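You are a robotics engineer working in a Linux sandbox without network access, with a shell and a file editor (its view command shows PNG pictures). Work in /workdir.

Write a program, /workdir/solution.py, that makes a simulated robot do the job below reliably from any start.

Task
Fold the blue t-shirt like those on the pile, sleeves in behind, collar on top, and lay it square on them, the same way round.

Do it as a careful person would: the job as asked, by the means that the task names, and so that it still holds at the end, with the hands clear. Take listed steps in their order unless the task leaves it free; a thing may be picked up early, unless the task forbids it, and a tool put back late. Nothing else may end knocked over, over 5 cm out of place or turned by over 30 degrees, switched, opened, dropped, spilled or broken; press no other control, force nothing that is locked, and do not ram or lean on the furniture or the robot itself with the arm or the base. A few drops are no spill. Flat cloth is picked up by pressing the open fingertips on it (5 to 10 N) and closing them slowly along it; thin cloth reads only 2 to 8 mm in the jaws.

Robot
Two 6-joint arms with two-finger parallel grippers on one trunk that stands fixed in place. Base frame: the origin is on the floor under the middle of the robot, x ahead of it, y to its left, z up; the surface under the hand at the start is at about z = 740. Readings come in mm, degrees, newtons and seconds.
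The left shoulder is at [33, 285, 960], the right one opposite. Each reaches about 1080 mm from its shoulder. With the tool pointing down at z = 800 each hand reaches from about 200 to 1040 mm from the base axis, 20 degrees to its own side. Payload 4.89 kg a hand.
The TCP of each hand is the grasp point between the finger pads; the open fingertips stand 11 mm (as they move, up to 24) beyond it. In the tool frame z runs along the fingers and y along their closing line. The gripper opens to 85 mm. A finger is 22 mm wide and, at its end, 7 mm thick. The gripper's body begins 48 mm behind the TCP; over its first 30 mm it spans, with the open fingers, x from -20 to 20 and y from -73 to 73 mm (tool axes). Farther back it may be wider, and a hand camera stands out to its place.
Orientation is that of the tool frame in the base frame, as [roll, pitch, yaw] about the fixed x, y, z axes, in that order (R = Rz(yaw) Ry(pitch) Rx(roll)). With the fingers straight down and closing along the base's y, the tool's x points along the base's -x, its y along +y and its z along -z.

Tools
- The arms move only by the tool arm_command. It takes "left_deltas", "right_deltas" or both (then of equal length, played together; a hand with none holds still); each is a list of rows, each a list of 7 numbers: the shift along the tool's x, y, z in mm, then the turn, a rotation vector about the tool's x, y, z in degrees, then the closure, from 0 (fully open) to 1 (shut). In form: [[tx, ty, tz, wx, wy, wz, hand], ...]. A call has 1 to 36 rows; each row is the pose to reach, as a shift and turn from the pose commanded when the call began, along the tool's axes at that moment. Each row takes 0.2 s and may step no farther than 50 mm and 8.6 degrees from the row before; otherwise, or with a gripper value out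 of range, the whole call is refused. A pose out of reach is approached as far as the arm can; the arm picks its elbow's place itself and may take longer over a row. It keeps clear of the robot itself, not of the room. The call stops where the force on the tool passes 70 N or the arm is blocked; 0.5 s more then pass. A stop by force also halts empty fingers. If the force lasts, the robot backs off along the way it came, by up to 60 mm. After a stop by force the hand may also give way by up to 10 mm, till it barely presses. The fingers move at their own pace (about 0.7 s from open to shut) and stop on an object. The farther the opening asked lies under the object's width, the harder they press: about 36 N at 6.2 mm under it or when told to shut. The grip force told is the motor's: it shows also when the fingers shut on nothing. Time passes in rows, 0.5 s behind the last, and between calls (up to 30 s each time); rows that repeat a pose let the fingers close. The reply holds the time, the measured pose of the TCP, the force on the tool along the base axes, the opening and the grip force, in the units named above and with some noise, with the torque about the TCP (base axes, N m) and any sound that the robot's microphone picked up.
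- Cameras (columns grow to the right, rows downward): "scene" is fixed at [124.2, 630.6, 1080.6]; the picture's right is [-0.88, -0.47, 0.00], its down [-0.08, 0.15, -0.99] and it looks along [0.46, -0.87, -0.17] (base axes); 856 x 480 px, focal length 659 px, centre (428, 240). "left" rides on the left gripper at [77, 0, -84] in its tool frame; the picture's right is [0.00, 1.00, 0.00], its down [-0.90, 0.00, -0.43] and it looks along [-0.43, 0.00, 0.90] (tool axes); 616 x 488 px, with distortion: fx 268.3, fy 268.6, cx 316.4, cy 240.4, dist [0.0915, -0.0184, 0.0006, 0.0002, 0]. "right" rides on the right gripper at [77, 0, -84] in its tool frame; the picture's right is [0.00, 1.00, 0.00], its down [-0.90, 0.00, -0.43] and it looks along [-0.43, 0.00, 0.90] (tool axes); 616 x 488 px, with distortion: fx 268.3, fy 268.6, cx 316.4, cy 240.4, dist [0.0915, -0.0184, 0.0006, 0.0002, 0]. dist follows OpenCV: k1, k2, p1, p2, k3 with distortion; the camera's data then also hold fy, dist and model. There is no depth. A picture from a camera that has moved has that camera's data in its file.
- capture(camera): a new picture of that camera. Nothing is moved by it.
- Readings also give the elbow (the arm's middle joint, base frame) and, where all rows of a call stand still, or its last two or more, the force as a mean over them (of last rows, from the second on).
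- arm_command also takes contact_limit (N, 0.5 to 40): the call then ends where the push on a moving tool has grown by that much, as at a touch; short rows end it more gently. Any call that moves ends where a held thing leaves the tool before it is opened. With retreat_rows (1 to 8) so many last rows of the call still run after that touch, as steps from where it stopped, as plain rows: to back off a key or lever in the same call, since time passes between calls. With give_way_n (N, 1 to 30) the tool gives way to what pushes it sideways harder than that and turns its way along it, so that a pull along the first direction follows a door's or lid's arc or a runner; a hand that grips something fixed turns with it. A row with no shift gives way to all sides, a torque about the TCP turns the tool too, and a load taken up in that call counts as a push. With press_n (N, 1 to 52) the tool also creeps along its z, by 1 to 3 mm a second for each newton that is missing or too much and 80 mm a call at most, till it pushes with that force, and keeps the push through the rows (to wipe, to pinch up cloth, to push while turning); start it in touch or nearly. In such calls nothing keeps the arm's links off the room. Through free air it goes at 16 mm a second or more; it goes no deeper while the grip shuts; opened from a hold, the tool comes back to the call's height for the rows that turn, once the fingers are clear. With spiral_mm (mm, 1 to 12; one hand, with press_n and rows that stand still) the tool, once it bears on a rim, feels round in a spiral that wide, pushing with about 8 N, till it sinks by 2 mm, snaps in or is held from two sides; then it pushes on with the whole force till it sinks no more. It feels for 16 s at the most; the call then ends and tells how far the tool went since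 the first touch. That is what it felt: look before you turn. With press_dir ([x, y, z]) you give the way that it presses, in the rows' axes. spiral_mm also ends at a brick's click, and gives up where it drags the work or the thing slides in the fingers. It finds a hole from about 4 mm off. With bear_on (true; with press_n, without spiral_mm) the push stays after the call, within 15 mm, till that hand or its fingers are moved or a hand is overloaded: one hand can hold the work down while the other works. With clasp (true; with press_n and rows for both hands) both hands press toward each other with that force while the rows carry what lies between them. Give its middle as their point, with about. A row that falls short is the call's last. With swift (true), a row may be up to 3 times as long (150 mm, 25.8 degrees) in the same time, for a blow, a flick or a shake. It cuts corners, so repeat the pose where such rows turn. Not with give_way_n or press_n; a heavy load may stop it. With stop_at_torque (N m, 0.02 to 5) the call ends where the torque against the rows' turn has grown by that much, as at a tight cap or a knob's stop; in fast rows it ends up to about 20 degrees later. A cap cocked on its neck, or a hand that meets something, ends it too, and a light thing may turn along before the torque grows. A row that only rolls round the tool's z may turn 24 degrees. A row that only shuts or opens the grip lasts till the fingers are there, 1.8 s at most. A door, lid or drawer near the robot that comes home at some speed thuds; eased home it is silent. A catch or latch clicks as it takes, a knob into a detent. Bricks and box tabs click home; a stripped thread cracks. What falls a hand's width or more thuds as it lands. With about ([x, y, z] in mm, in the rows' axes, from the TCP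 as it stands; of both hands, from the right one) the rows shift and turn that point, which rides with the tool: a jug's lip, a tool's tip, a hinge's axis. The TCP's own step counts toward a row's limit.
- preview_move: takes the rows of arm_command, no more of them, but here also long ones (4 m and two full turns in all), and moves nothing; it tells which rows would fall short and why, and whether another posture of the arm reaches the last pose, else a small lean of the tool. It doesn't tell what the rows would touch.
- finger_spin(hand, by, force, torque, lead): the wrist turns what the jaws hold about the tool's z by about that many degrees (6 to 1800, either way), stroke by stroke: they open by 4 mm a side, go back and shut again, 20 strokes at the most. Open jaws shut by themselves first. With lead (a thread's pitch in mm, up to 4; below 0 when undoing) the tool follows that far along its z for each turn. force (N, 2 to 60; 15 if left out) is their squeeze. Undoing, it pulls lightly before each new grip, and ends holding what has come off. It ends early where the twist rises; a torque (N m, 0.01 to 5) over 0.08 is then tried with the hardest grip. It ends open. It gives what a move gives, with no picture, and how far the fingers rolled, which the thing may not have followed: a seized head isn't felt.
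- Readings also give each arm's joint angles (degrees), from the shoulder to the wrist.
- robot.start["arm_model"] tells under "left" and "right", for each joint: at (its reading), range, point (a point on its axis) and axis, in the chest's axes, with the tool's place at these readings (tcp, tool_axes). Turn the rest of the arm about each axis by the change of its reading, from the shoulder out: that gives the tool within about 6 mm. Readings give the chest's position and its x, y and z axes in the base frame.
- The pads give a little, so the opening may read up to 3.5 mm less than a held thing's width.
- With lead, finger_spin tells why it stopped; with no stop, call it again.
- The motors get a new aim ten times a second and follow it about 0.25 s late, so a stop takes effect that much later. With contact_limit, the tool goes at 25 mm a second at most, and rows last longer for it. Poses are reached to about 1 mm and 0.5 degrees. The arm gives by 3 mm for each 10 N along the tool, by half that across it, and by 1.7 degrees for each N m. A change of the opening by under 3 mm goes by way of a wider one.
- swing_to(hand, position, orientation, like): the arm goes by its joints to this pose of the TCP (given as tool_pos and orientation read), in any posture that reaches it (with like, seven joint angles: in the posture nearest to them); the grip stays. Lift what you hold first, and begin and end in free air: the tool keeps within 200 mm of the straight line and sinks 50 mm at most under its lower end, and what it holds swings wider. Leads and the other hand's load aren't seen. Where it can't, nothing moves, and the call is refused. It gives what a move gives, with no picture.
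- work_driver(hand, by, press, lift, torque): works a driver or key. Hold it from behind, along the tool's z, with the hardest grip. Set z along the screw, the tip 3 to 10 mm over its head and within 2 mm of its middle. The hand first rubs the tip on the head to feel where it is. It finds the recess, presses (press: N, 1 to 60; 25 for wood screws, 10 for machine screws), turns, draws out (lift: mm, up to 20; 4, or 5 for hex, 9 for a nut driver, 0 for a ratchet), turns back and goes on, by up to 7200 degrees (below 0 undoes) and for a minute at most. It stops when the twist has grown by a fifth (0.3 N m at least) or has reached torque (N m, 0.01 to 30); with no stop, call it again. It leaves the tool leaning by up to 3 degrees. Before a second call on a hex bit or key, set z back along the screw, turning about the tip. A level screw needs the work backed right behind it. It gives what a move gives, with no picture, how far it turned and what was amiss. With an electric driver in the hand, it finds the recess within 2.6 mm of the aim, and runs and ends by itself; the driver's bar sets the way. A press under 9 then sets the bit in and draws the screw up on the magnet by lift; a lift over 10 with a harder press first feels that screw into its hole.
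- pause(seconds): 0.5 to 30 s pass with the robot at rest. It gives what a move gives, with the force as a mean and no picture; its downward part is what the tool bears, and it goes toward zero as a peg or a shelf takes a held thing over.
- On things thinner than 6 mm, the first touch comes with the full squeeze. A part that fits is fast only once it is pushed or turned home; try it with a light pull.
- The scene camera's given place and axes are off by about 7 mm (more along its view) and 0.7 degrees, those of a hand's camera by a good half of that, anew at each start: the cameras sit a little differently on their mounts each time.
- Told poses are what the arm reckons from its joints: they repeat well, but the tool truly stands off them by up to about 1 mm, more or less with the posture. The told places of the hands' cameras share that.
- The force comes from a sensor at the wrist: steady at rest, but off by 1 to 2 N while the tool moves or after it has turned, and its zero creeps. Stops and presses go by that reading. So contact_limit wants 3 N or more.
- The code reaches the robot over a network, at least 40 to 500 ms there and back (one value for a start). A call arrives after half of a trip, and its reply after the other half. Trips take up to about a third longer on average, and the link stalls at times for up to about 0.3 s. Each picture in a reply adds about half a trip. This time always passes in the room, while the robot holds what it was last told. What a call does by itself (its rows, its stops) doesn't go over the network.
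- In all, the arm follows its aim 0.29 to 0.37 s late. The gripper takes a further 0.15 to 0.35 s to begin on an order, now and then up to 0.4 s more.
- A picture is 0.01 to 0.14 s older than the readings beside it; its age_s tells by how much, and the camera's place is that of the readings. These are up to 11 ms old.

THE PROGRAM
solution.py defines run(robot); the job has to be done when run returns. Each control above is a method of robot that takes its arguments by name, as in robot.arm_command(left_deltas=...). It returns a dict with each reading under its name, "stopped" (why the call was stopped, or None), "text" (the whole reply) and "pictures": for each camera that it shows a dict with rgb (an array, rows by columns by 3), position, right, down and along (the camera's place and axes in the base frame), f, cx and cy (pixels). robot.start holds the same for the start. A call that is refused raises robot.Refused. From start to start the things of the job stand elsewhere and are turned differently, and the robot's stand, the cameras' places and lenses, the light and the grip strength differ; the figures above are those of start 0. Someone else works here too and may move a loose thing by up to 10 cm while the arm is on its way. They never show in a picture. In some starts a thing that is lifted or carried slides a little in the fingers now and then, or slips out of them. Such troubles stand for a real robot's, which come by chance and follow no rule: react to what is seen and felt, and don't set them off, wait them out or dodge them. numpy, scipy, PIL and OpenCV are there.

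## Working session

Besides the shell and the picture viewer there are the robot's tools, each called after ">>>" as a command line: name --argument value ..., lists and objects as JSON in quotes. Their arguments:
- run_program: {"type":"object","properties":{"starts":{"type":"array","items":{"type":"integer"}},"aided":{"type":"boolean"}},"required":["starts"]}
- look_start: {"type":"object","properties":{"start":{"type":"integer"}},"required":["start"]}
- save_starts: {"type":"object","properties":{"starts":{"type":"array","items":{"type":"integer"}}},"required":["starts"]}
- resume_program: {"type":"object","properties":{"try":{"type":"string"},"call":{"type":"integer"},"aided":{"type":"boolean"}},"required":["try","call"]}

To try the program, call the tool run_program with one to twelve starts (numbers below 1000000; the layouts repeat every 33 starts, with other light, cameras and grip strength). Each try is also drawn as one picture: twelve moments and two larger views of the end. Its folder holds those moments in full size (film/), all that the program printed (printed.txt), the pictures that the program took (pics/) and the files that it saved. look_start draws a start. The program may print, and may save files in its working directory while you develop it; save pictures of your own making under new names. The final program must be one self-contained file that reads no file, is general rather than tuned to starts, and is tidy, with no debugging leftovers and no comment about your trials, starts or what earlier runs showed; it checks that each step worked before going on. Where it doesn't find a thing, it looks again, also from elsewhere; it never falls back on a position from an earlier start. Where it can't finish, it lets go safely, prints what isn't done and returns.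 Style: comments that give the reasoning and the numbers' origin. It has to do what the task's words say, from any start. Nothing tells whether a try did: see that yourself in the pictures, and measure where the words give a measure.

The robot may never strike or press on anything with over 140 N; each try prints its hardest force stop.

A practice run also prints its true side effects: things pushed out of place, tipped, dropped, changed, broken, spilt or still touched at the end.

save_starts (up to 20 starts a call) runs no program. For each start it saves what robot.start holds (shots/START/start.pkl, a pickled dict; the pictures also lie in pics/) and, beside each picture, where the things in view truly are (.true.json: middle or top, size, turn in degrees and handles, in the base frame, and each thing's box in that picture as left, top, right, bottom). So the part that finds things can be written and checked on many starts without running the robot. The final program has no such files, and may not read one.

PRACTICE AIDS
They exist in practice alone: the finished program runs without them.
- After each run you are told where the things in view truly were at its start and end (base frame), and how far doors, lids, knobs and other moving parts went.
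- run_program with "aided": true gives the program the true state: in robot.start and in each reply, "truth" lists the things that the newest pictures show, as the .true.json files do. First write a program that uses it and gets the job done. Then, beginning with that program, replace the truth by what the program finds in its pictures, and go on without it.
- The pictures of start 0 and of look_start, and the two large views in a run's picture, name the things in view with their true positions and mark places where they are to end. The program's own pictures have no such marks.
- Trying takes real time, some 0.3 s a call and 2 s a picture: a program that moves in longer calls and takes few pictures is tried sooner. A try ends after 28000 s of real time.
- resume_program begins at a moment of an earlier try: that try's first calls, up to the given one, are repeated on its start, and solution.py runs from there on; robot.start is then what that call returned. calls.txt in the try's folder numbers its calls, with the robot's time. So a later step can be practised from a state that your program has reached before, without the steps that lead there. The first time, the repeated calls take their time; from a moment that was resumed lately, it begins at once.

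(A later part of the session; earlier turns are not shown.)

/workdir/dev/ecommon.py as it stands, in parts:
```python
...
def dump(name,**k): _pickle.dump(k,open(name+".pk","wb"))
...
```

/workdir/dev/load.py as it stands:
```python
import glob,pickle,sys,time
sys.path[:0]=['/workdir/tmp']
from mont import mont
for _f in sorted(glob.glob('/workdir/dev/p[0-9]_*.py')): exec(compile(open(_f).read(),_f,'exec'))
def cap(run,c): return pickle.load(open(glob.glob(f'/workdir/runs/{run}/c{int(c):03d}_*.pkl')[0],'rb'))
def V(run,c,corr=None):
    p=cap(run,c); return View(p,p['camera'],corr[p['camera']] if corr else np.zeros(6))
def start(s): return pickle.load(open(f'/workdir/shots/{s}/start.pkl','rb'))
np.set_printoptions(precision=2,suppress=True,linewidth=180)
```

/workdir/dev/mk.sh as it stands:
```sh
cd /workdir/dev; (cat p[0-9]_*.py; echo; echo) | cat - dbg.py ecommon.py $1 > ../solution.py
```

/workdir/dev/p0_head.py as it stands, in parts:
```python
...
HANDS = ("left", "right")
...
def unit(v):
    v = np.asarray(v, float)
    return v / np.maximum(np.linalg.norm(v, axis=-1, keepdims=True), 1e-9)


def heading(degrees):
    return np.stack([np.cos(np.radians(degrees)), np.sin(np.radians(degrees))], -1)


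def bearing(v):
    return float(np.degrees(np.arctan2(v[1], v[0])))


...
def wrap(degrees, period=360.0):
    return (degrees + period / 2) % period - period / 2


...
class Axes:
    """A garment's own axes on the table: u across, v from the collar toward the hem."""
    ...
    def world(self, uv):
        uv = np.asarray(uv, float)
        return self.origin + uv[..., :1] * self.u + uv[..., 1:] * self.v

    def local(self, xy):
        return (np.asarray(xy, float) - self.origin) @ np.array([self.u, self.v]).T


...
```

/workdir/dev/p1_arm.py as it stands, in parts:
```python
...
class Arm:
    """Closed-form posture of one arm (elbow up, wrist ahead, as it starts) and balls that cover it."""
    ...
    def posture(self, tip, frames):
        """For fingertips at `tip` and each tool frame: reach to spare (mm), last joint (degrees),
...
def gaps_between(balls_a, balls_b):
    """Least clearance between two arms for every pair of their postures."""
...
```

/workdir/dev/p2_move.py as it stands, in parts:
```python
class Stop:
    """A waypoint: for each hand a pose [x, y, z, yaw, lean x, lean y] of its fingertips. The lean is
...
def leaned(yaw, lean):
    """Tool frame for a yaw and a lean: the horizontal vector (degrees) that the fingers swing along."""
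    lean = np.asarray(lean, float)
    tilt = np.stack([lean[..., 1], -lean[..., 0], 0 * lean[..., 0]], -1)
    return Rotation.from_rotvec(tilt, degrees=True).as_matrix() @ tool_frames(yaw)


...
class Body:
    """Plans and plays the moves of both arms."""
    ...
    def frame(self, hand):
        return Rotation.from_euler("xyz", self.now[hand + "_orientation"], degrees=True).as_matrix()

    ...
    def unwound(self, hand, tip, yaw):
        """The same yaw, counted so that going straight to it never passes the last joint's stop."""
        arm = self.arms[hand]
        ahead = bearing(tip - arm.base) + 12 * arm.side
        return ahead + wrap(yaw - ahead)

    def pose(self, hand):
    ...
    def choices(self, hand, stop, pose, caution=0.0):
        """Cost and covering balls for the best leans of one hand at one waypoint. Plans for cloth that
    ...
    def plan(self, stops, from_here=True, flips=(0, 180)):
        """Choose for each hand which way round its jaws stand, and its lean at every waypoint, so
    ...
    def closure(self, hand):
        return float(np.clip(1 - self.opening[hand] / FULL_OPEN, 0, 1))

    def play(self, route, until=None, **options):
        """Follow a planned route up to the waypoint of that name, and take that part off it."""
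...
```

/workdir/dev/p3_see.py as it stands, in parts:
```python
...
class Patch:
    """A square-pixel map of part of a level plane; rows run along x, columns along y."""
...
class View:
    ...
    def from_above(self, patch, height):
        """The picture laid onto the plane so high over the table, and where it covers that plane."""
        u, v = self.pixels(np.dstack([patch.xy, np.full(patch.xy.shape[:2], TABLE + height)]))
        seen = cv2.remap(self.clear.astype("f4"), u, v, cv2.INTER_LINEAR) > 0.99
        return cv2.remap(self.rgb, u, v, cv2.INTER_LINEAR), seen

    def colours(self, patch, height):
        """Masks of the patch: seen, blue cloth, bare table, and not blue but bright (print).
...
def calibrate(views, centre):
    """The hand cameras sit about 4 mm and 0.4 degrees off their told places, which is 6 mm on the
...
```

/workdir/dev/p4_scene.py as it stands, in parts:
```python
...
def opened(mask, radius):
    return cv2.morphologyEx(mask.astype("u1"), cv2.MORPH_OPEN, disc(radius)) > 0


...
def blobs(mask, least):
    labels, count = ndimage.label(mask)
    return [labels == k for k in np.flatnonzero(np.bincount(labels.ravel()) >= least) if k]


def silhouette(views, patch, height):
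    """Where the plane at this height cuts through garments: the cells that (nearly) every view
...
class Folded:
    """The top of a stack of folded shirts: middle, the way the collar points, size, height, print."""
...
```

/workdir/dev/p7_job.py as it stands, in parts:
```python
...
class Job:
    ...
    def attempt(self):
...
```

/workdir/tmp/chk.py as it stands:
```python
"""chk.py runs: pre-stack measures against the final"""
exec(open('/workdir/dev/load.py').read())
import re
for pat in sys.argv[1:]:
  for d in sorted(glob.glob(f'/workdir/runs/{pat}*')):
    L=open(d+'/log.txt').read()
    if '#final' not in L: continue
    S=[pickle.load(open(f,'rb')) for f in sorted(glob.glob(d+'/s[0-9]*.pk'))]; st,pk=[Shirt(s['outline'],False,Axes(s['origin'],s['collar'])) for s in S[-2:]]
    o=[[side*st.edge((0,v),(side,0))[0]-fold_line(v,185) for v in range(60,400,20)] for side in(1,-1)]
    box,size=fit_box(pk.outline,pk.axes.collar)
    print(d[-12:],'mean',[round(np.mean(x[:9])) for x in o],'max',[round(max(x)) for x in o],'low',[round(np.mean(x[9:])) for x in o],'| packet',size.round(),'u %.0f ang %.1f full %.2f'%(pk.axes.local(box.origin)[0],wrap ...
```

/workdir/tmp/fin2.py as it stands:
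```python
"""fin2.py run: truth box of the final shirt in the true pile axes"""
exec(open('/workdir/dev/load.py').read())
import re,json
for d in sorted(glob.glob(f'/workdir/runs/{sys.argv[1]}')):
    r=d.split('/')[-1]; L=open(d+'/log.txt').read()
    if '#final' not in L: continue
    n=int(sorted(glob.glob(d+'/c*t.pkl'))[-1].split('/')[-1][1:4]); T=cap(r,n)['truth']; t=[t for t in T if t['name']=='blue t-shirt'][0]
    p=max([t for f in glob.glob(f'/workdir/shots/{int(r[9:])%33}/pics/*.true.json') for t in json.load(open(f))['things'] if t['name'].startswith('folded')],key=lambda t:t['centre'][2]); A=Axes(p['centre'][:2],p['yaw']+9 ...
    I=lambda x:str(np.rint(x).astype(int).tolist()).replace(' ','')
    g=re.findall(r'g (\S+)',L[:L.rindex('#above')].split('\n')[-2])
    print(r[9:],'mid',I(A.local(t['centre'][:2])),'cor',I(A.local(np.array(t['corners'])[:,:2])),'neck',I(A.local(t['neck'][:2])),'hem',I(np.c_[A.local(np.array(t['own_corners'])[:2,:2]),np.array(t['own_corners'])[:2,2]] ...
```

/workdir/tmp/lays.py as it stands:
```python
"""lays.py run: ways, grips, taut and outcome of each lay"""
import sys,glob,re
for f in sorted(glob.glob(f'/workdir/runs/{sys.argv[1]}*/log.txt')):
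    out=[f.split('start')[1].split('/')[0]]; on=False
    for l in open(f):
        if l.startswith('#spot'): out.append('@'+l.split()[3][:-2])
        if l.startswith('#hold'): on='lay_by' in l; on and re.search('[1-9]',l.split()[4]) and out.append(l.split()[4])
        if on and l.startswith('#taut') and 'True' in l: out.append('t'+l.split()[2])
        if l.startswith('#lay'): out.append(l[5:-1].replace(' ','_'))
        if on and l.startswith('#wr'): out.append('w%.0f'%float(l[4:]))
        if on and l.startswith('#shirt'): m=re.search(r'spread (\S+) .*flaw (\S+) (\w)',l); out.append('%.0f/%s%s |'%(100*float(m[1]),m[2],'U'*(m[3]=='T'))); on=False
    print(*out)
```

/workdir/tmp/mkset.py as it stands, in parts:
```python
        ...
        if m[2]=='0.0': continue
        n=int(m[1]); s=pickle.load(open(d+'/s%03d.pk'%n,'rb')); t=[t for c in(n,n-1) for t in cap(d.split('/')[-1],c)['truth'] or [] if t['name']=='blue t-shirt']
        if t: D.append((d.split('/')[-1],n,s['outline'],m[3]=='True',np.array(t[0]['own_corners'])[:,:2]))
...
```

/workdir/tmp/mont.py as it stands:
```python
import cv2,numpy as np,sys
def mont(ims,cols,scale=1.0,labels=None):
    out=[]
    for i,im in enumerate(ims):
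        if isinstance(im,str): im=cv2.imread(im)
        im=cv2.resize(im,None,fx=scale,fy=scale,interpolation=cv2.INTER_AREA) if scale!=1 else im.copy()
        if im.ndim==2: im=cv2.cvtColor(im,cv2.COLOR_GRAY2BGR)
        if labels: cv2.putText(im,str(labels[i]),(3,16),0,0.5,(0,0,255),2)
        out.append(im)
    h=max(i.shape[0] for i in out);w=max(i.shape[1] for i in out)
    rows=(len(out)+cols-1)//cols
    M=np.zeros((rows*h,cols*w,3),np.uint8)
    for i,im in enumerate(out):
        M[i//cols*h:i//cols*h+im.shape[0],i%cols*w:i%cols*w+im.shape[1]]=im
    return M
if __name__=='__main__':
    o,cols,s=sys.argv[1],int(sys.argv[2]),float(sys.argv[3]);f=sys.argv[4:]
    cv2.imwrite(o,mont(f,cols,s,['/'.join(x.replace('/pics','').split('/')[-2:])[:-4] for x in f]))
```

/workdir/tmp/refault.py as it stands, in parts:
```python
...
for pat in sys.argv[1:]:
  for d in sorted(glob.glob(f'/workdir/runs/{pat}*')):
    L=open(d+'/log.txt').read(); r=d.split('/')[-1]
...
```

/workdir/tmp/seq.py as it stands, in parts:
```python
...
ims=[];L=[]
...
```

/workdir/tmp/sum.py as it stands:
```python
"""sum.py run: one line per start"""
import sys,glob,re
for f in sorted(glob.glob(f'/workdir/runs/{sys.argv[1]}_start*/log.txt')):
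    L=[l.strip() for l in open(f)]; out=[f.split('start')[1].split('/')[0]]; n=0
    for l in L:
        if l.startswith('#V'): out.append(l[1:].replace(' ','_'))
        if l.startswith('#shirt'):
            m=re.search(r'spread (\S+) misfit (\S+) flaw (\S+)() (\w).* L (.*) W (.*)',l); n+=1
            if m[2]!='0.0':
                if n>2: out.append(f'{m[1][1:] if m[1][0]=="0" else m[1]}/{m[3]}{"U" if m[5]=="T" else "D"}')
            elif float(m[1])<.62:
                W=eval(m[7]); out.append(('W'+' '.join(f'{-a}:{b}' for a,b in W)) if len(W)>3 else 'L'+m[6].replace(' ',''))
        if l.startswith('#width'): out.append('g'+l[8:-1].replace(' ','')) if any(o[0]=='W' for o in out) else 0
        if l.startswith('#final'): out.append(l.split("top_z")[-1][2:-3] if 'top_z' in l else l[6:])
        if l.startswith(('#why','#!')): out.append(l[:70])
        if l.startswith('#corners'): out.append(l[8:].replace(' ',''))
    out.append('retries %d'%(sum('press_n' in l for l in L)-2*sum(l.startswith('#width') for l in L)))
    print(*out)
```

```bash
cd /workdir/tmp; python3 sum.py 032; python3 lays.py 032; python3 chk.py 032;  python3 fin2.py '032*'; tail -12 ../runs/032_start421/log.txt | cut -c1-330
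```

```text
399 .938/29D .924/37D .996/18D #! a side did not fold in straight retries 0
402 .967/40D .991/21D W88:93 91:97 92:96 90:95 80:89 g2.9,6.5 L[216,220,221] g7.7,6.7 #! faults []  845 [[85,-70],[-58,-23],[21,-37],[-40,-26]][-7,-115] retries -1
403 .927/53D .927/37U .844/86D .816/100U .820/102D .784/106D #! the shirt will not lie flat within reach retries 0
404 .847/84D .997/12D W95:91 94:94 92:92 90:88 79:82 g2.7,1.9 L[209,214,218] g8.1,7.6 #! faults []  842 [[60,-70],[-75,-50],[33,-17],[-25,-26]][-7,-109] retries 0
406 .743/84D .734/71D .870/79D .985/17D W89:88 92:91 92:90 89:87 84:67 g5.1,2.9 L[218,223,224] g7.2,6.5 #! faults ['it does not lie face up, the same way round']  839 [[100,-27],[-101,-41],[1,-50],[15,-79]][-2,-118] retries 0
408 .970/47D .986/16D 1.022/12D W95:87 94:88 92:84 87:82 77:76 g4.8,2.9 L[199,202,198] g6.4,7.2 #! faults []  837 [[52,-92],[-13,-68],[37,-9],[-39,-10]][-5,-84] retries 0
412 #! the pile of folded shirts is not to be seen retries 0
416 .969/20D .958/19D 1.019/24D W85:76 86:80 87:85 84:87 79:88 #! a side did not fold in straight retries 0
419 1.015/11D W91:96 90:97 89:95 82:92 60:75 g2.4,4.3 L[228,231,228] g6.8,6.5 #! faults []  839 [[79,-36],[-55,-35],[32,-34],[-34,-32]][-1,-117] retries 1
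421 .957/38D .901/45D .971/21D W88:90 89:95 88:94 82:90 65:81 g2.2,5.9 L[225,227,223] g8.1,6.3 #! a move fell short (out of reach) retries 0
422 .964/20D .905/49D .955/59D .873/71D .839/71D .886/76D #! the shirt will not lie flat within reach retries 2
423 1.017/13D W98:89 97:93 95:96 96:96 81:94 g2.4,2.8 L[226,228,226] g6.8,7.6 #! faults []  844 [[51,-41],[-39,-8],[40,-20],[-32,-29]][-4,-116] retries 0
399 @180 t336 B w17 94/29 | t292 A w31 92/37 | r0,l-36 t323 B w11 100/18 |
402 @280 t326 B w12 97/40 | A w12 99/21 |
403 @340 r24,l0 t294 B w16 93/53 | t308 A w58 93/37U | B w33 84/86 | A w60 82/100U | B w33 82/102 | A w52 78/106 |
404 @270 r0,l24 t241 B w12 85/84 | A w10 100/12 |
406 @30 r36,l60 t297 B w26 74/84 | r-12,l0 A w35 73/71 | r-18,l-48 B w25 87/79 | r-12,l-12 A w15 98/17 |
408 @100 t284 B w13 97/47 | A w16 99/16 | B w8 102/12 |
412
416 @280 B w12 97/20 | A w16 96/19 | r-36,l0 B w9 102/24 |
419 @260 B w9 101/11 |
421 @270 r0,l36 B w12 96/38 | A w23 90/45 | B w11 97/21 |
422 @180 r0,l12 B w13 96/20 | l12,r0 t308 A w26 90/49 | r0,l48 B w13 96/59 | l24,r0 t305 A w21 87/71 | r0,l36 t319 B w19 84/71 | t313 A w16 89/76 |
423 @250 B w8 102/13 |
032_start402 mean [5, 0] max [10, 5] low [9, 2] | packet [189. 216.] u 2 ang 2.1 full 0.91 | [0, 3] ang -1.4 [197, 230] h 91 845
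032_start404 mean [2, 3] max [5, 4] low [2, 2] | packet [196. 214.] u 3 ang 2.6 full 0.89 | [1, 5] ang -1.6 [199, 226] h 91 842
032_start406 mean [0, 2] max [2, 5] low [-5, 3] | packet [184. 222.] u -0 ang 1.1 full 0.91 | [6, 4] ang 90.1 [229, 239] h 88 839
032_start408 mean [-4, 3] max [-3, 4] low [-5, -2] | packet [180. 221.] u -3 ang 0.9 full 0.90 | [2, 11] ang -2.0 [182, 211] h 91 837
032_start419 mean [6, -1] max [7, 0] low [1, -9] | packet [185. 225.] u 3 ang -0.1 full 0.94 | [4, 9] ang 1.1 [190, 234] h 97 839
032_start423 mean [4, 6] max [13, 11] low [11, 6] | packet [194. 229.] u -3 ang -0.7 full 0.92 | [2, 10] ang 2.7 [187, 234] h 97 844
402 mid [-2,17] cor [[94,100],[-81,109],[-103,-101],[77,-106]] neck [-6,-114] hem [[85,-68,815],[-58,-22,807]] 845 5.5 6.0 [0,3] ang -1.4 [197,230] h 91 2019 [-4,24]
404 mid [-1,16] cor [[-92,111],[-96,-86],[79,-105],[97,101]] neck [-9,-107] hem [[58,-68,812],[-78,-48,809]] 842 7.6 6.5 [1,5] ang -1.6 [199,226] h 91 1866 [-3,26]
406 mid [4,11] cor [[-82,108],[-91,-103],[106,-102],[91,108]] neck [-2,-115] hem [[100,-24,746],[-101,-38,811]] 839 5.5 4.0 [6,4] ang 90.1 [229,239] h 88 1873 [3,23]
408 mid [-2,20] cor [[81,110],[-85,113],[-92,-84],[89,-76]] neck [-6,-83] hem [[51,-91,812],[-14,-67,823]] 837 5.1 6.7 [2,11] ang -2.0 [182,211] h 91 1862 [-4,48]
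419 mid [1,21] cor [[-92,110],[-95,-101],[96,-97],[88,119]] neck [-2,-116] hem [[78,-34,805],[-55,-33,811]] 839 5.7 5.7 [4,9] ang 1.1 [190,234] h 97 1983 [1,25]
423 mid [0,25] cor [[92,115],[-91,116],[-72,-111],[101,-90]] neck [-4,-113] hem [[51,-39,811],[-39,-6,810]] 844 6.4 7.2 [2,10] ang 2.7 [187,234] h 97 1935 [-6,22]
#hold attempt 19.7 ways r0,l0 [('down', [[532, -188, 748, 0, 12, -10], [652, -189, 752, 0, -36, -10]]), ('laid', [[431, 235, 822, -91, 0, -12], [428, 115, 826, -91, 1, 36]])]
123 arm_c 13  t=275.6 w=868 |L p 527 -184 858 f 0.7 0.2 1.0 g 44.4 |R p 666 -184 854 f 1.8 -2.4 -2.0 g 44.4
124 pause 0 {'seconds': 0.5} t=276.7 w=869 |L p 527 -184 858 f 0.0 -0.1 0.9 g 44.4 |R p 666 -184 854 f 1.7 -2.4 -2.5 g 44.4
125 arm_c 5  t=278.5 w=874 |L p 527 -184 772 f 0.1 0.8 2.1 g 44.4 |R p 666 -185 772 f 1.3 -2.7 -1.3 g 44.4
126 arm_c 6 {'press_n': 4.5, 'press_dir': [-0.5863723567357894, 0.16149632864759633, 0.7937798152444191]} t=280.4 w=886 |L p 527 -184 772 f 0.4 0.6 1.1 g 44.4 |R p 666 -206 772 f 1.2 0.0 4.4 g 6.3
127 arm_c 6 {'press_n': 7.9, 'press_dir': [0.20791169081775934, 0.17153454237541949, 0.9629894234067972]} t=282.4 w=897 |L p 528 -206 773 f -0.1 3.6 9.9 g 8.1 |R p 666 -206 772 f 1.5 0.0 4.0 g 6.3
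#width [8.1, 6.3]
128 arm_c 14  t=285.5 w=915 |L p 526 -374 1007 f 0.3 0.3 -0.2 g 7.8 |R p 664 -383 1028 f 1.8 -2.1 -2.6 g 5.9 left hand out of reach, approached as far as the arm can: row 12 (row 12: the arm would meet the other arm; short by 22.0 mm and 3.0 degrees)
#! a move fell short (out of reach)
129 arm_c 17  t=289.9 w=940 |L p 525 -183 809 f 0.1 0.4 1.2 g 7.8 |R p 666 -187 805 f 1.5 -2.1 -0.9 g 5.9
130 arm_c 2  t=291.6 w=949 |L p 525 -183 809 f 0.6 0.3 0.6 g 43.7 |R p 666 -187 805 f 1.7 -1.9 -2.0 g 44.0
131 arm_c 13  t=295.5 w=959 |L p 603 163 1023 f 0.1 0.5 0.9 g 43.7 |R p 624 -396 1093 f 1.7 -2.4 -1.8 g 44.0
```

```bash
cd /workdir/tmp; rm -f a.png; python3 seq.py a.png 215 7 -4,-3,-2,-1,f,f1,s 032_start{402,404,406,408,419,423}
```

```text
(no output)
```

View /workdir/tmp/a.png

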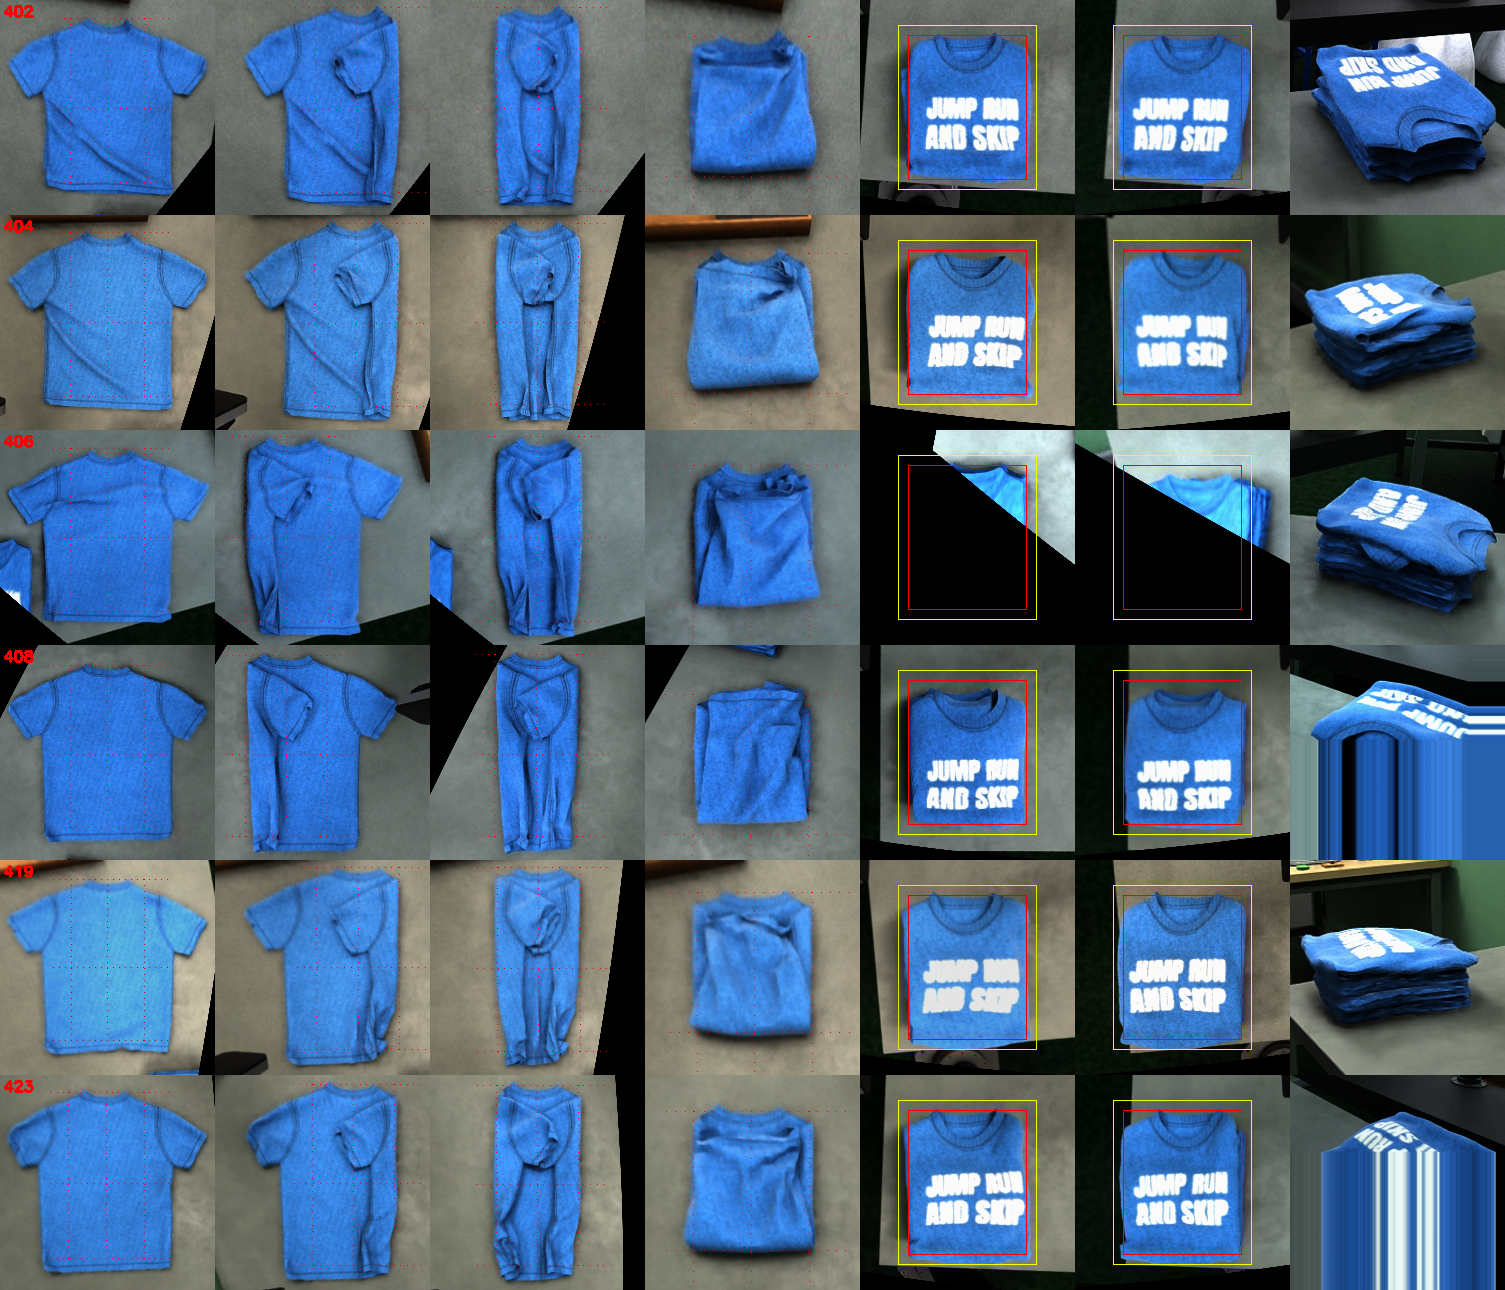

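```bash
cd /workdir/tmp; cat > t2.py <<'E'
exec(open('/workdir/dev/load.py').read())
r='032_start412'; d='/workdir/runs/'+r; C=[int(f.split('/')[-1][1:4]) for f in sorted(glob.glob(d+'/c*t.pkl'))]
vs=[V(r,c) for c in C]; mid=np.array([530.,120]); corr=calibrate(vs,mid); vs=[V(r,c,corr) for c in C]; print(corr)
p=Patch(mid,400,4.); ims=[]
for v in vs[:8]:
    im=v.from_above(p,45)[0]; s,b,_,w=v.colours(p,45); so=silhouette([v],p,45)[0]; ims+=[im[...,::-1].copy(),(np.dstack([b,so,w])*255).astype('u1')]
f=Folded(vs,np.array([570.,276])); print(f.size,f.height,f.fullness,len(f.print))
p=Patch(mid,800,4.); c=silhouette(vs,p,45.)[0]; print([b.sum()*16 for b in blobs(opened(c,10),1)]); ims[-1]=(np.dstack([c[100:300,100:300]]*3)*255).astype('u1')
cv2.imwrite('a.png',mont(ims,8,1,['']*24))
E
rm -f a.png; python3 t2.py; python3 seq.py b.png 215 7 1,2,3,4,5,6,7 032_start{399,403,416,421,422}
```

```text
{'left': array([-3.7 , -1.42,  2.57, -0.12, -0.11, -0.44]), 'right': array([-2.03,  1.7 ,  3.99, -0.3 , -0.07, -0.34])}
[182.72 222.84] 55 0.9284694895771943 2247
[np.int64(22480), np.int64(24960)]
```

View /workdir/tmp/a.png

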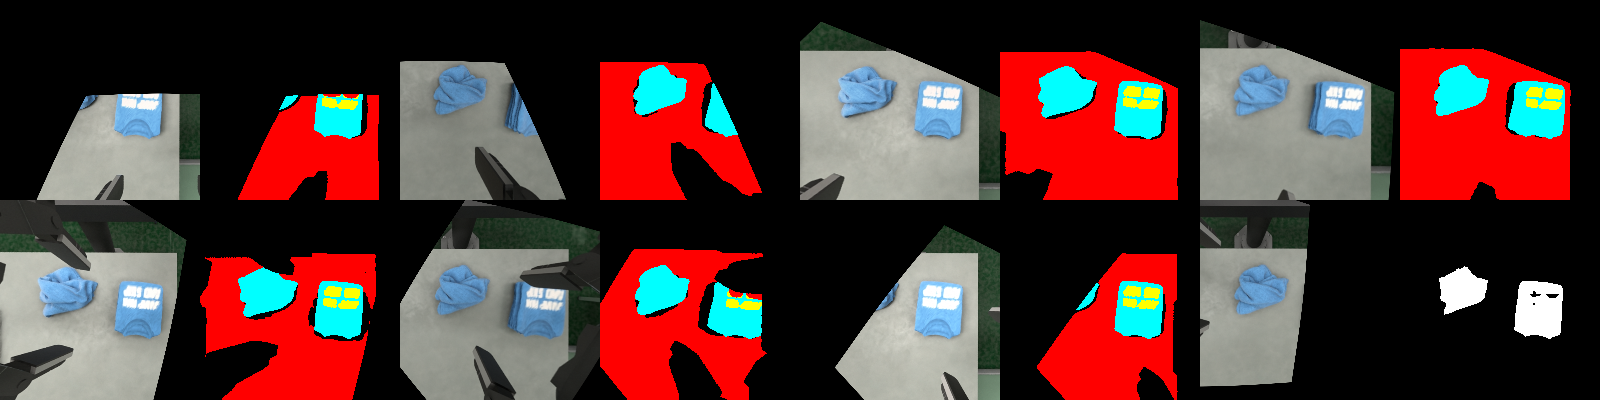

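View /workdir/tmp/b.png

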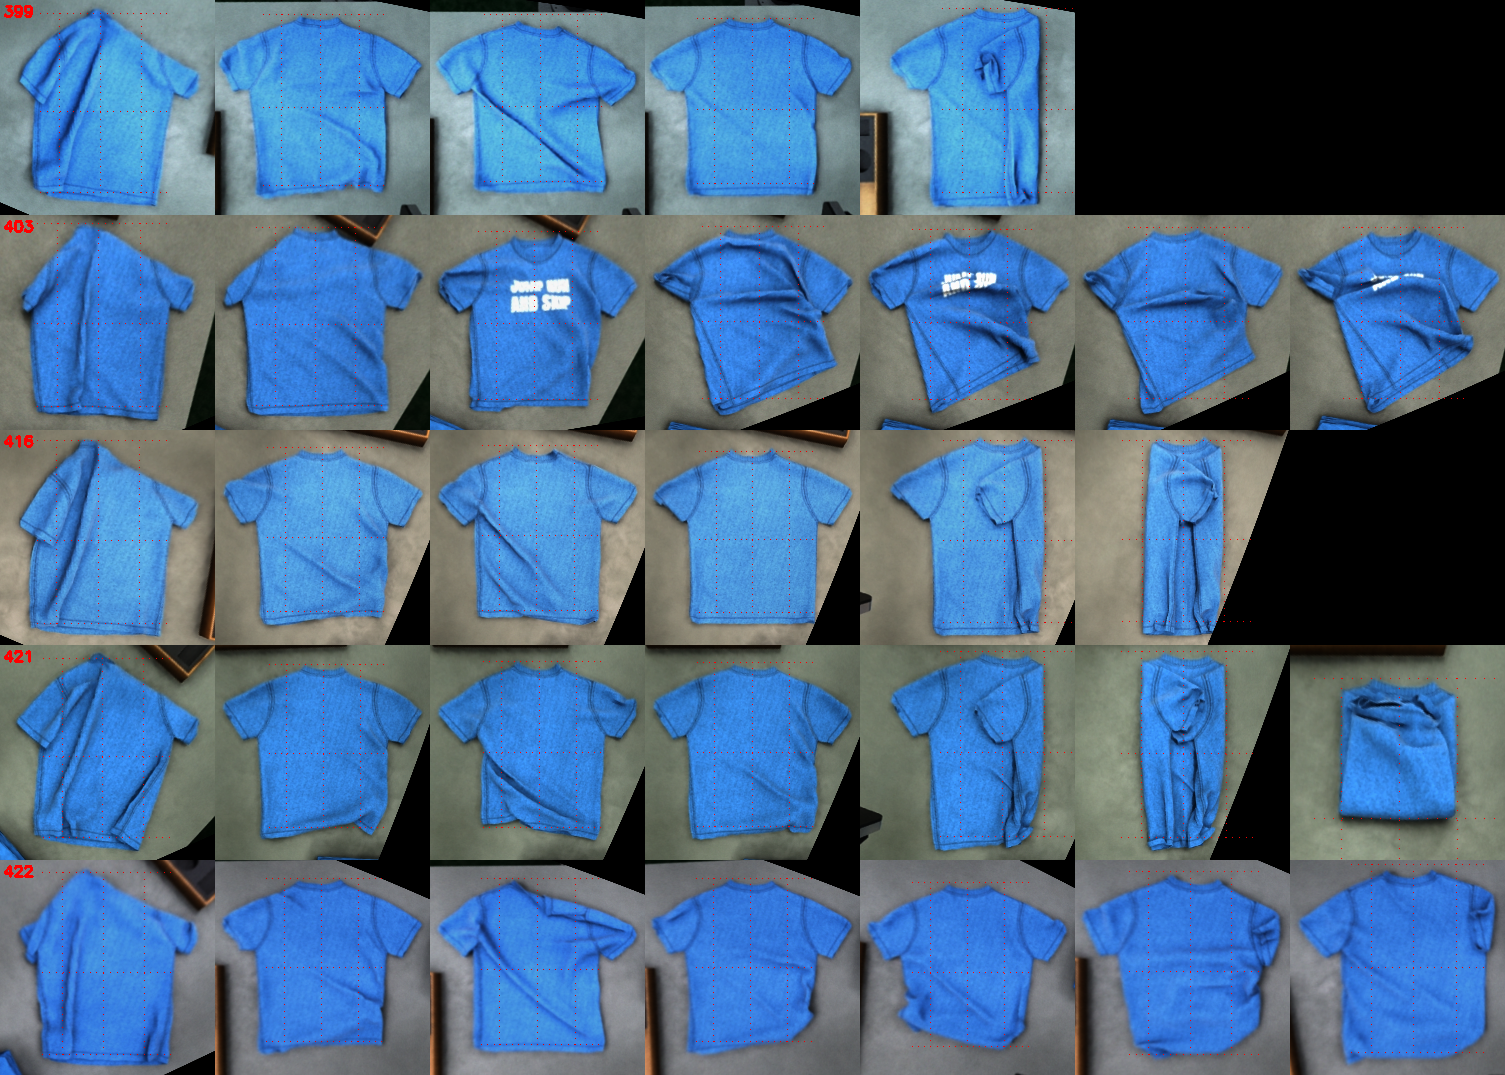

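```bash
cd /workdir/tmp; cat > laytab.py <<'E'
"""laytab.py runs: geometry of each side lay"""
exec(open('/workdir/dev/load.py').read())
import re
rows=[]
for pat in sys.argv[1:]:
  for d in sorted(glob.glob(f'/workdir/runs/{pat}*')):
    L=open(d+'/log.txt').read().split('\n'); cur=None; prev=None
    P=lambda l:np.array([[float(x) for x in m.split()] for m in re.findall(r'\|[LR] p (\S+ \S+ \S+)',l)])
    for i,l in enumerate(L):
        if l.startswith('#spot'): m=re.match(r'#spot (\[.*\]) (\S+)',l); spot=Axes(eval(m[1]),float(m[2]))
        if l.startswith('#hold'):
            cur=dict(cost=float(l.split()[2]),pts=eval(l[l.index('[('):])) if 'lay_by' in l else None
        if cur is not None:
            if l.startswith('#width'): cur['g']=eval(l[7:])
            if l.startswith('#taut'):
                cur['taut']=int(l.split()[2]); cur['hung']=P(L[i-1]); k=i+1
                while k<len(L)-1 and re.search(r'g \d\.\d \|',L[k+1]): k+=1
                cur['laid']=P(L[k]); cur['rows']=sum(int(x.split()[2]) for x in L[i+1:k+1])
            if l.startswith('#lay'): cur['side']=l[5]
            if l.startswith('#wr'): cur['w']=float(l[4:])
        if l.startswith('#shirt'):
            m=re.search(r'#shirt (\d+) .*spread (\S+) .*flaw (\S+) (\w)',l)
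            if cur and 'side' in cur:
                h,e=spot.local(cur['hung'][:,:2]),spot.local(cur['laid'][:,:2]); o=np.argsort(e[:,1]); tw=np.sign(e[0,0]); t=((e-h)*[tw,1])[o]; z=cur['hung'][o,2]-764
                s=pickle.load(open(d+'/s%03d.pk'%int(m[1]),'rb')); A=Axes(s['origin'],s['collar']); c=(spot.local(A.world((0,216)))-(0,216))*[tw,1]
                lean=np.array(cur['pts'][1][1])[o,4:]@np.array([spot.u*tw,spot.v]).T
                rows.append((float(m[2]),'%s %s%s tw%+d @%3d prev %.2f dz %3d extra %3d %3d dir %2d %2d taut %d w %d rows %d g %.1f %.1f off %3d %3d %3d lean %3d %3d -> %.3f/%s w%.0f'%(d[-3:],cur['side'],'U' if m[4]=='T' else 'D',tw,spot.collar,prev,z[0]-z[1],*(np.linalg.norm(t,axis=1)-z+20),*[bearing(x) for x in t],cur['taut'],np.linalg.norm(e[0]-e[1]),cur['rows'],*np.array(cur['g'])[o],*c,tw*wrap(A.collar-spot.collar),*lean[:,0],float(m[2]),m[3],cur['w']),prev,z[0]-z[1]))
            cur=None; prev=float(m[2])
for r in sorted(rows):
    if abs(r[3])<25: print(r[1])
E
python3 laytab.py 031 032
```

```text
403 AD tw+1 @340 prev 0.82 dz  10 extra  50  51 dir 17 13 taut 343 w 314 rows 21 g 3.1 2.4 off  33  30 -11 lean  30   0 -> 0.784/106 w52
370 BD tw+1 @250 prev 0.73 dz   4 extra  39  45 dir 17 14 taut 237 w 214 rows 19 g 2.5 2.8 off  45 -42   3 lean  10  16 -> 0.790/90 w32
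385 AD tw-1 @ 94 prev 0.72 dz   7 extra  52  53 dir 17 15 taut 333 w 320 rows 20 g 3.0 1.5 off  36   5  12 lean   0  19 -> 0.805/75 w23
365 AU tw+1 @327 prev 0.85 dz -16 extra  64  44 dir 16 14 taut 328 w 302 rows 22 g 3.0 1.5 off  10  21   0 lean  14  26 -> 0.813/98 w61
403 AU tw+1 @340 prev 0.84 dz   9 extra  53  47 dir 17 13 taut 345 w 313 rows 22 g 2.9 1.6 off  27  13  -8 lean  26   0 -> 0.816/100 w60
403 BD tw+1 @340 prev 0.82 dz  11 extra  51  47 dir 17 13 taut 343 w 315 rows 21 g 3.1 3.1 off  35  25 -12 lean  31   0 -> 0.820/102 w33
422 BD tw+1 @180 prev 0.87 dz  -1 extra  58  38 dir 16 14 taut 319 w 300 rows 19 g 2.9 1.6 off  14  26   0 lean   0  14 -> 0.839/71 w19
403 BD tw+1 @340 prev 0.93 dz   8 extra  53  45 dir 17 13 taut 344 w 312 rows 21 g 2.9 2.9 off  15  11  -8 lean  32   0 -> 0.844/86 w33
365 AU tw+1 @327 prev 0.94 dz -16 extra  66  40 dir 15 15 taut 336 w 315 rows 20 g 3.3 1.5 off  13  24   0 lean   9  26 -> 0.847/83 w62
404 BD tw+1 @270 prev 0.80 dz   5 extra  47  49 dir 17 14 taut 241 w 221 rows 19 g 2.7 3.5 off  50 -53  10 lean   0   0 -> 0.847/84 w12
422 AD tw-1 @180 prev 0.95 dz   5 extra  37  56 dir 17 15 taut 305 w 287 rows 21 g 2.3 3.6 off  12  45  -5 lean   0   0 -> 0.873/71 w21
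370 BD tw+1 @250 prev 0.94 dz   4 extra  53  47 dir 17 15 taut 343 w 325 rows 19 g 3.1 1.6 off  11   3  -5 lean   0  11 -> 0.880/69 w28
373 BD tw+1 @260 prev 0.87 dz   4 extra  42  39 dir 16 14 taut 344 w 325 rows 19 g 1.6 1.6 off -22  28   1 lean  19  11 -> 0.883/89 w38
422 AD tw-1 @180 prev 0.84 dz  -3 extra  46  49 dir 17 15 taut 313 w 296 rows 20 g 2.3 3.2 off  38  20  10 lean   0   0 -> 0.886/76 w16
421 AD tw-1 @270 prev 0.96 dz  16 extra  50  48 dir 17 13 taut 344 w 323 rows 20 g 3.7 2.2 off   2  -3   0 lean   0   0 -> 0.901/45 w23
422 AD tw-1 @180 prev 0.96 dz   2 extra  43  54 dir 17 15 taut 308 w 286 rows 20 g 2.3 2.3 off  -8  -9   0 lean   0   0 -> 0.905/49 w26
365 BD tw+1 @327 prev 0.91 dz -15 extra  61  48 dir 15 15 taut 312 w 294 rows 19 g 3.7 1.9 off  12  22   1 lean  10  34 -> 0.911/47 w20
365 BD tw+1 @327 prev 0.95 dz -12 extra  60  46 dir 15 15 taut 330 w 306 rows 19 g 3.7 1.9 off  11   3   1 lean   6  36 -> 0.911/42 w26
399 AD tw-1 @180 prev 0.94 dz   3 extra  42  47 dir 17 14 taut 292 w 268 rows 19 g 2.8 2.3 off   1 -20   0 lean   0   9 -> 0.924/37 w31
370 BD tw+1 @250 prev 0.98 dz   5 extra  45  50 dir 16 15 taut 343 w 328 rows 19 g 2.8 2.5 off   9  16  -4 lean   8  12 -> 0.925/41 w26
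403 AU tw+1 @340 prev 0.93 dz  11 extra  49  53 dir 17 13 taut 308 w 277 rows 19 g 2.9 1.9 off   6 -15   3 lean  29   0 -> 0.927/37 w58
403 BD tw+1 @340 prev 0.79 dz   7 extra  50  47 dir 17 13 taut 294 w 264 rows 20 g 6.0 2.9 off  29 -28   6 lean  30   7 -> 0.927/53 w16
399 BD tw+1 @180 prev 0.81 dz   3 extra  45  42 dir 17 14 taut 336 w 310 rows 20 g 3.7 5.3 off  18   2   0 lean   0   6 -> 0.938/29 w17
370 BD tw+1 @250 prev 1.00 dz   4 extra  48  49 dir 17 15 taut 343 w 324 rows 19 g 2.5 2.5 off   6  12  -3 lean  10  12 -> 0.944/27 w26
365 AU tw+1 @327 prev 0.91 dz -16 extra  64  39 dir 16 16 taut 336 w 321 rows 21 g 3.3 1.9 off  13  -1   2 lean   9  34 -> 0.945/44 w45
365 BD tw+1 @327 prev 0.80 dz -13 extra  46  34 dir 15 15 taut 325 w 305 rows 21 g 3.7 3.7 off  12  -4   0 lean  15  26 -> 0.953/39 w15
422 BD tw+1 @180 prev 0.91 dz   6 extra  48  46 dir 17 14 taut 343 w 317 rows 19 g 2.9 3.2 off   3   7  -2 lean   0  10 -> 0.955/59 w13
421 BD tw+1 @270 prev 0.79 dz   3 extra  51  49 dir 17 14 taut 345 w 322 rows 19 g 3.0 3.3 off  -3   6  -1 lean   0   0 -> 0.957/38 w12
416 AD tw-1 @280 prev 0.97 dz  16 extra  41  52 dir 17 13 taut 344 w 324 rows 22 g 2.8 2.5 off  -3  -6   0 lean   0   0 -> 0.958/19 w16
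422 BD tw+1 @180 prev 0.81 dz   7 extra  48  45 dir 16 14 taut 344 w 325 rows 19 g 2.0 2.9 off   2   5   0 lean   0  15 -> 0.964/20 w13
402 BD tw+1 @280 prev 0.82 dz   7 extra  51  52 dir 17 14 taut 326 w 306 rows 20 g 3.6 5.3 off  28   4   3 lean   0   0 -> 0.967/40 w12
416 BD tw+1 @280 prev 0.80 dz   6 extra  44  55 dir 16 15 taut 343 w 326 rows 19 g 2.5 3.5 off  11  -9   2 lean  11   0 -> 0.969/20 w12
408 BD tw+1 @100 prev 0.80 dz   7 extra  52  45 dir 17 14 taut 284 w 263 rows 20 g 3.2 2.9 off  24 -29   4 lean   0   0 -> 0.970/47 w13
421 BD tw+1 @270 prev 0.90 dz   7 extra  49  55 dir 16 14 taut 343 w 325 rows 19 g 3.0 3.3 off  -1  -2   0 lean   0   0 -> 0.971/21 w11
364 BD tw+1 @280 prev 0.83 dz   3 extra  56  47 dir 16 14 taut 320 w 303 rows 19 g 3.2 3.5 off  23 -24   6 lean   0   0 -> 0.975/34 w13
370 AU tw+1 @250 prev 0.79 dz   6 extra  45  50 dir 17 15 taut 343 w 327 rows 19 g 1.9 2.5 off -14   4  -1 lean  10  11 -> 0.984/24 w48
408 AD tw-1 @100 prev 0.97 dz   2 extra  52  49 dir 17 14 taut 343 w 320 rows 19 g 2.4 1.9 off   0  -3   0 lean   0   0 -> 0.986/16 w16
372 BD tw+1 @260 prev 0.80 dz   6 extra  43  50 dir 17 15 taut 321 w 302 rows 19 g 3.1 3.1 off  24 -13   1 lean  11   9 -> 0.987/20 w10
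402 AD tw-1 @280 prev 0.97 dz  17 extra  50  40 dir 17 13 taut 342 w 321 rows 20 g 3.1 1.9 off  -7 -10   0 lean   0   0 -> 0.991/21 w12
399 BD tw+1 @180 prev 0.92 dz   2 extra  50  47 dir 17 14 taut 323 w 299 rows 20 g 2.3 2.3 off   0   4   0 lean   0   9 -> 0.996/18 w11
364 BD tw+1 @280 prev 0.97 dz   5 extra  44  49 dir 17 15 taut 343 w 328 rows 19 g 2.9 3.2 off  16  -3   5 lean   0   0 -> 0.997/32 w10
376 BD tw+1 @250 prev 0.78 dz   7 extra  45  46 dir 17 15 taut 343 w 325 rows 19 g 2.8 2.8 off  29  -2   4 lean   0   9 -> 0.997/25 w10
404 AD tw-1 @270 prev 0.85 dz  19 extra  43  22 dir 17 14 taut 342 w 324 rows 23 g 1.9 2.4 off  -7 -10   1 lean   0   0 -> 0.997/12 w10
370 AU tw+1 @250 prev 0.93 dz   5 extra  44  48 dir 17 15 taut 343 w 327 rows 19 g 2.5 2.5 off  -2  -6   0 lean  10  11 -> 0.998/23 w46
381 BD tw+1 @100 prev 0.78 dz  10 extra  46  43 dir 17 15 taut 344 w 327 rows 22 g 3.2 3.2 off   7  -2   2 lean   0   0 -> 0.999/16 w9
364 AD tw-1 @280 prev 1.00 dz  16 extra  41  53 dir 17 13 taut 344 w 324 rows 20 g 2.9 1.9 off  -4  -6   0 lean   0   0 -> 1.001/16 w11
387 BD tw+1 @280 prev 0.81 dz  10 extra  46  50 dir 17 14 taut 304 w 283 rows 20 g 3.1 3.1 off  15 -16   3 lean   0   0 -> 1.004/22 w8
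385 AD tw-1 @ 94 prev 0.87 dz   6 extra  49  51 dir 17 15 taut 344 w 333 rows 20 g 2.3 2.7 off   4  -1  -1 lean   0  19 -> 1.008/12 w9
387 BD tw+1 @280 prev 1.00 dz   6 extra  48  50 dir 16 14 taut 317 w 296 rows 20 g 3.6 3.1 off   2  -2   3 lean   0   0 -> 1.009/17 w9
378 BD tw+1 @260 prev 0.82 dz   2 extra  41  38 dir 16 14 taut 343 w 327 rows 19 g 5.6 2.6 off   3   8   0 lean  32  26 -> 1.010/17 w10
378 BD tw+1 @260 prev 1.01 dz   5 extra  41  42 dir 17 15 taut 343 w 330 rows 19 g 2.6 3.3 off   7   0   1 lean  30  23 -> 1.011/21 w8
394 BD tw+1 @260 prev 0.86 dz   6 extra  33  41 dir 17 15 taut 343 w 328 rows 19 g 3.2 2.8 off  28  -7   3 lean  35  43 -> 1.013/15 w10
419 BD tw+1 @260 prev 0.80 dz   6 extra  52  48 dir 16 15 taut 343 w 326 rows 19 g 2.4 4.1 off   1  -1   0 lean   0   9 -> 1.015/11 w9
368 BD tw+1 @250 prev 0.84 dz   6 extra  51  44 dir 16 15 taut 343 w 332 rows 19 g 2.4 2.4 off   2   0   0 lean   0  10 -> 1.017/12 w10
423 BD tw+1 @250 prev 0.81 dz   5 extra  51  43 dir 16 15 taut 343 w 327 rows 19 g 3.2 2.4 off   9  -8   0 lean   0  17 -> 1.017/13 w8
416 BD tw+1 @280 prev 0.96 dz   6 extra  48  54 dir 17 14 taut 342 w 315 rows 19 g 2.5 2.8 off  -5  -3   1 lean   9   0 -> 1.019/24 w9
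408 BD tw+1 @100 prev 0.99 dz   7 extra  57  48 dir 17 14 taut 343 w 325 rows 22 g 2.9 2.9 off  -1  -1   0 lean   0   0 -> 1.022/12 w8
376 BD tw+1 @250 prev 1.00 dz   6 extra  49  47 dir 16 14 taut 344 w 326 rows 19 g 2.8 3.2 off   2   4   0 lean   0  10 -> 1.037/13 w8
```

```bash
cd /workdir/dev; grep -c "near the other arm" ../runs/032*/log.txt | grep -v ':0'
cat > e26.py <<'E'
def run(robot):
    b=Body(robot); rng=np.random.default_rng(int(abs(robot.start["pictures"]["scene"]["position"][0])*1000)); out=[]; t0=_time.time()
    balls=lambda h,p:b.arms[h].posture(p[:3],leaned(p[3],p[None,4:]))[3]
    b.opening={h:5. for h in HANDS}
    while _time.time()-t0<330:
        mid=rng.uniform([350,-500,900],[850,450,1230]); a=90+rng.uniform(-110,110); w=rng.choice([120,150,250,330]); P={}
        for h,s in zip(HANDS,(1,-1)):
            tip=mid+np.r_[s*w/2*heading(a),0]; P[h]=np.r_[tip,b.unwound(h,tip,rng.uniform(0,360)),rng.normal(size=2)*22]
        if any(b.choices(h,Stop(None,"fixed"),P[h])[0][0]>3 for h in HANDS): continue
        if not 25<gaps_between(*[balls(h,P[h]) for h in HANDS])[0,0]<70: continue
        cost,route=b.plan([Stop(P,"fixed")],flips=(0,))
        if cost>12: continue
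        ok=b.play(route); P={h:b.pose(h) for h in HANDS}
        if not ok: out.append(dict(P=P,real=b.now["text"])); continue
        A,B=[balls(h,P[h])[0] for h in HANDS]; D=np.linalg.norm(A[:,None]-B,axis=-1)-Arm.RADII[:,None]-Arm.RADII; i,j=np.unravel_index(D.argmin(),D.shape)
        for k in range(6):
            h=HANDS[k%2]; d=unit(unit(B[j]-A[i])*(1-2*(k%2))+(k>1)*0.5*rng.normal(size=3)); t=b.frame(h).T@d
            r=robot.preview_move(**{h+"_deltas":[[*map(float,t*4*(n+1)),0,0,0,b.closure(h)] for n in range(36)]})
            out.append(dict(P=P,h=h,d=d,text=r["text"],J={h:b.now[h+"_joint angles"] for h in HANDS}))
    dump("probe",out=out)
E
sh mk.sh e26.py
```

```text
../runs/032_start399/log.txt:2
../runs/032_start402/log.txt:1
../runs/032_start403/log.txt:1
../runs/032_start422/log.txt:1
```

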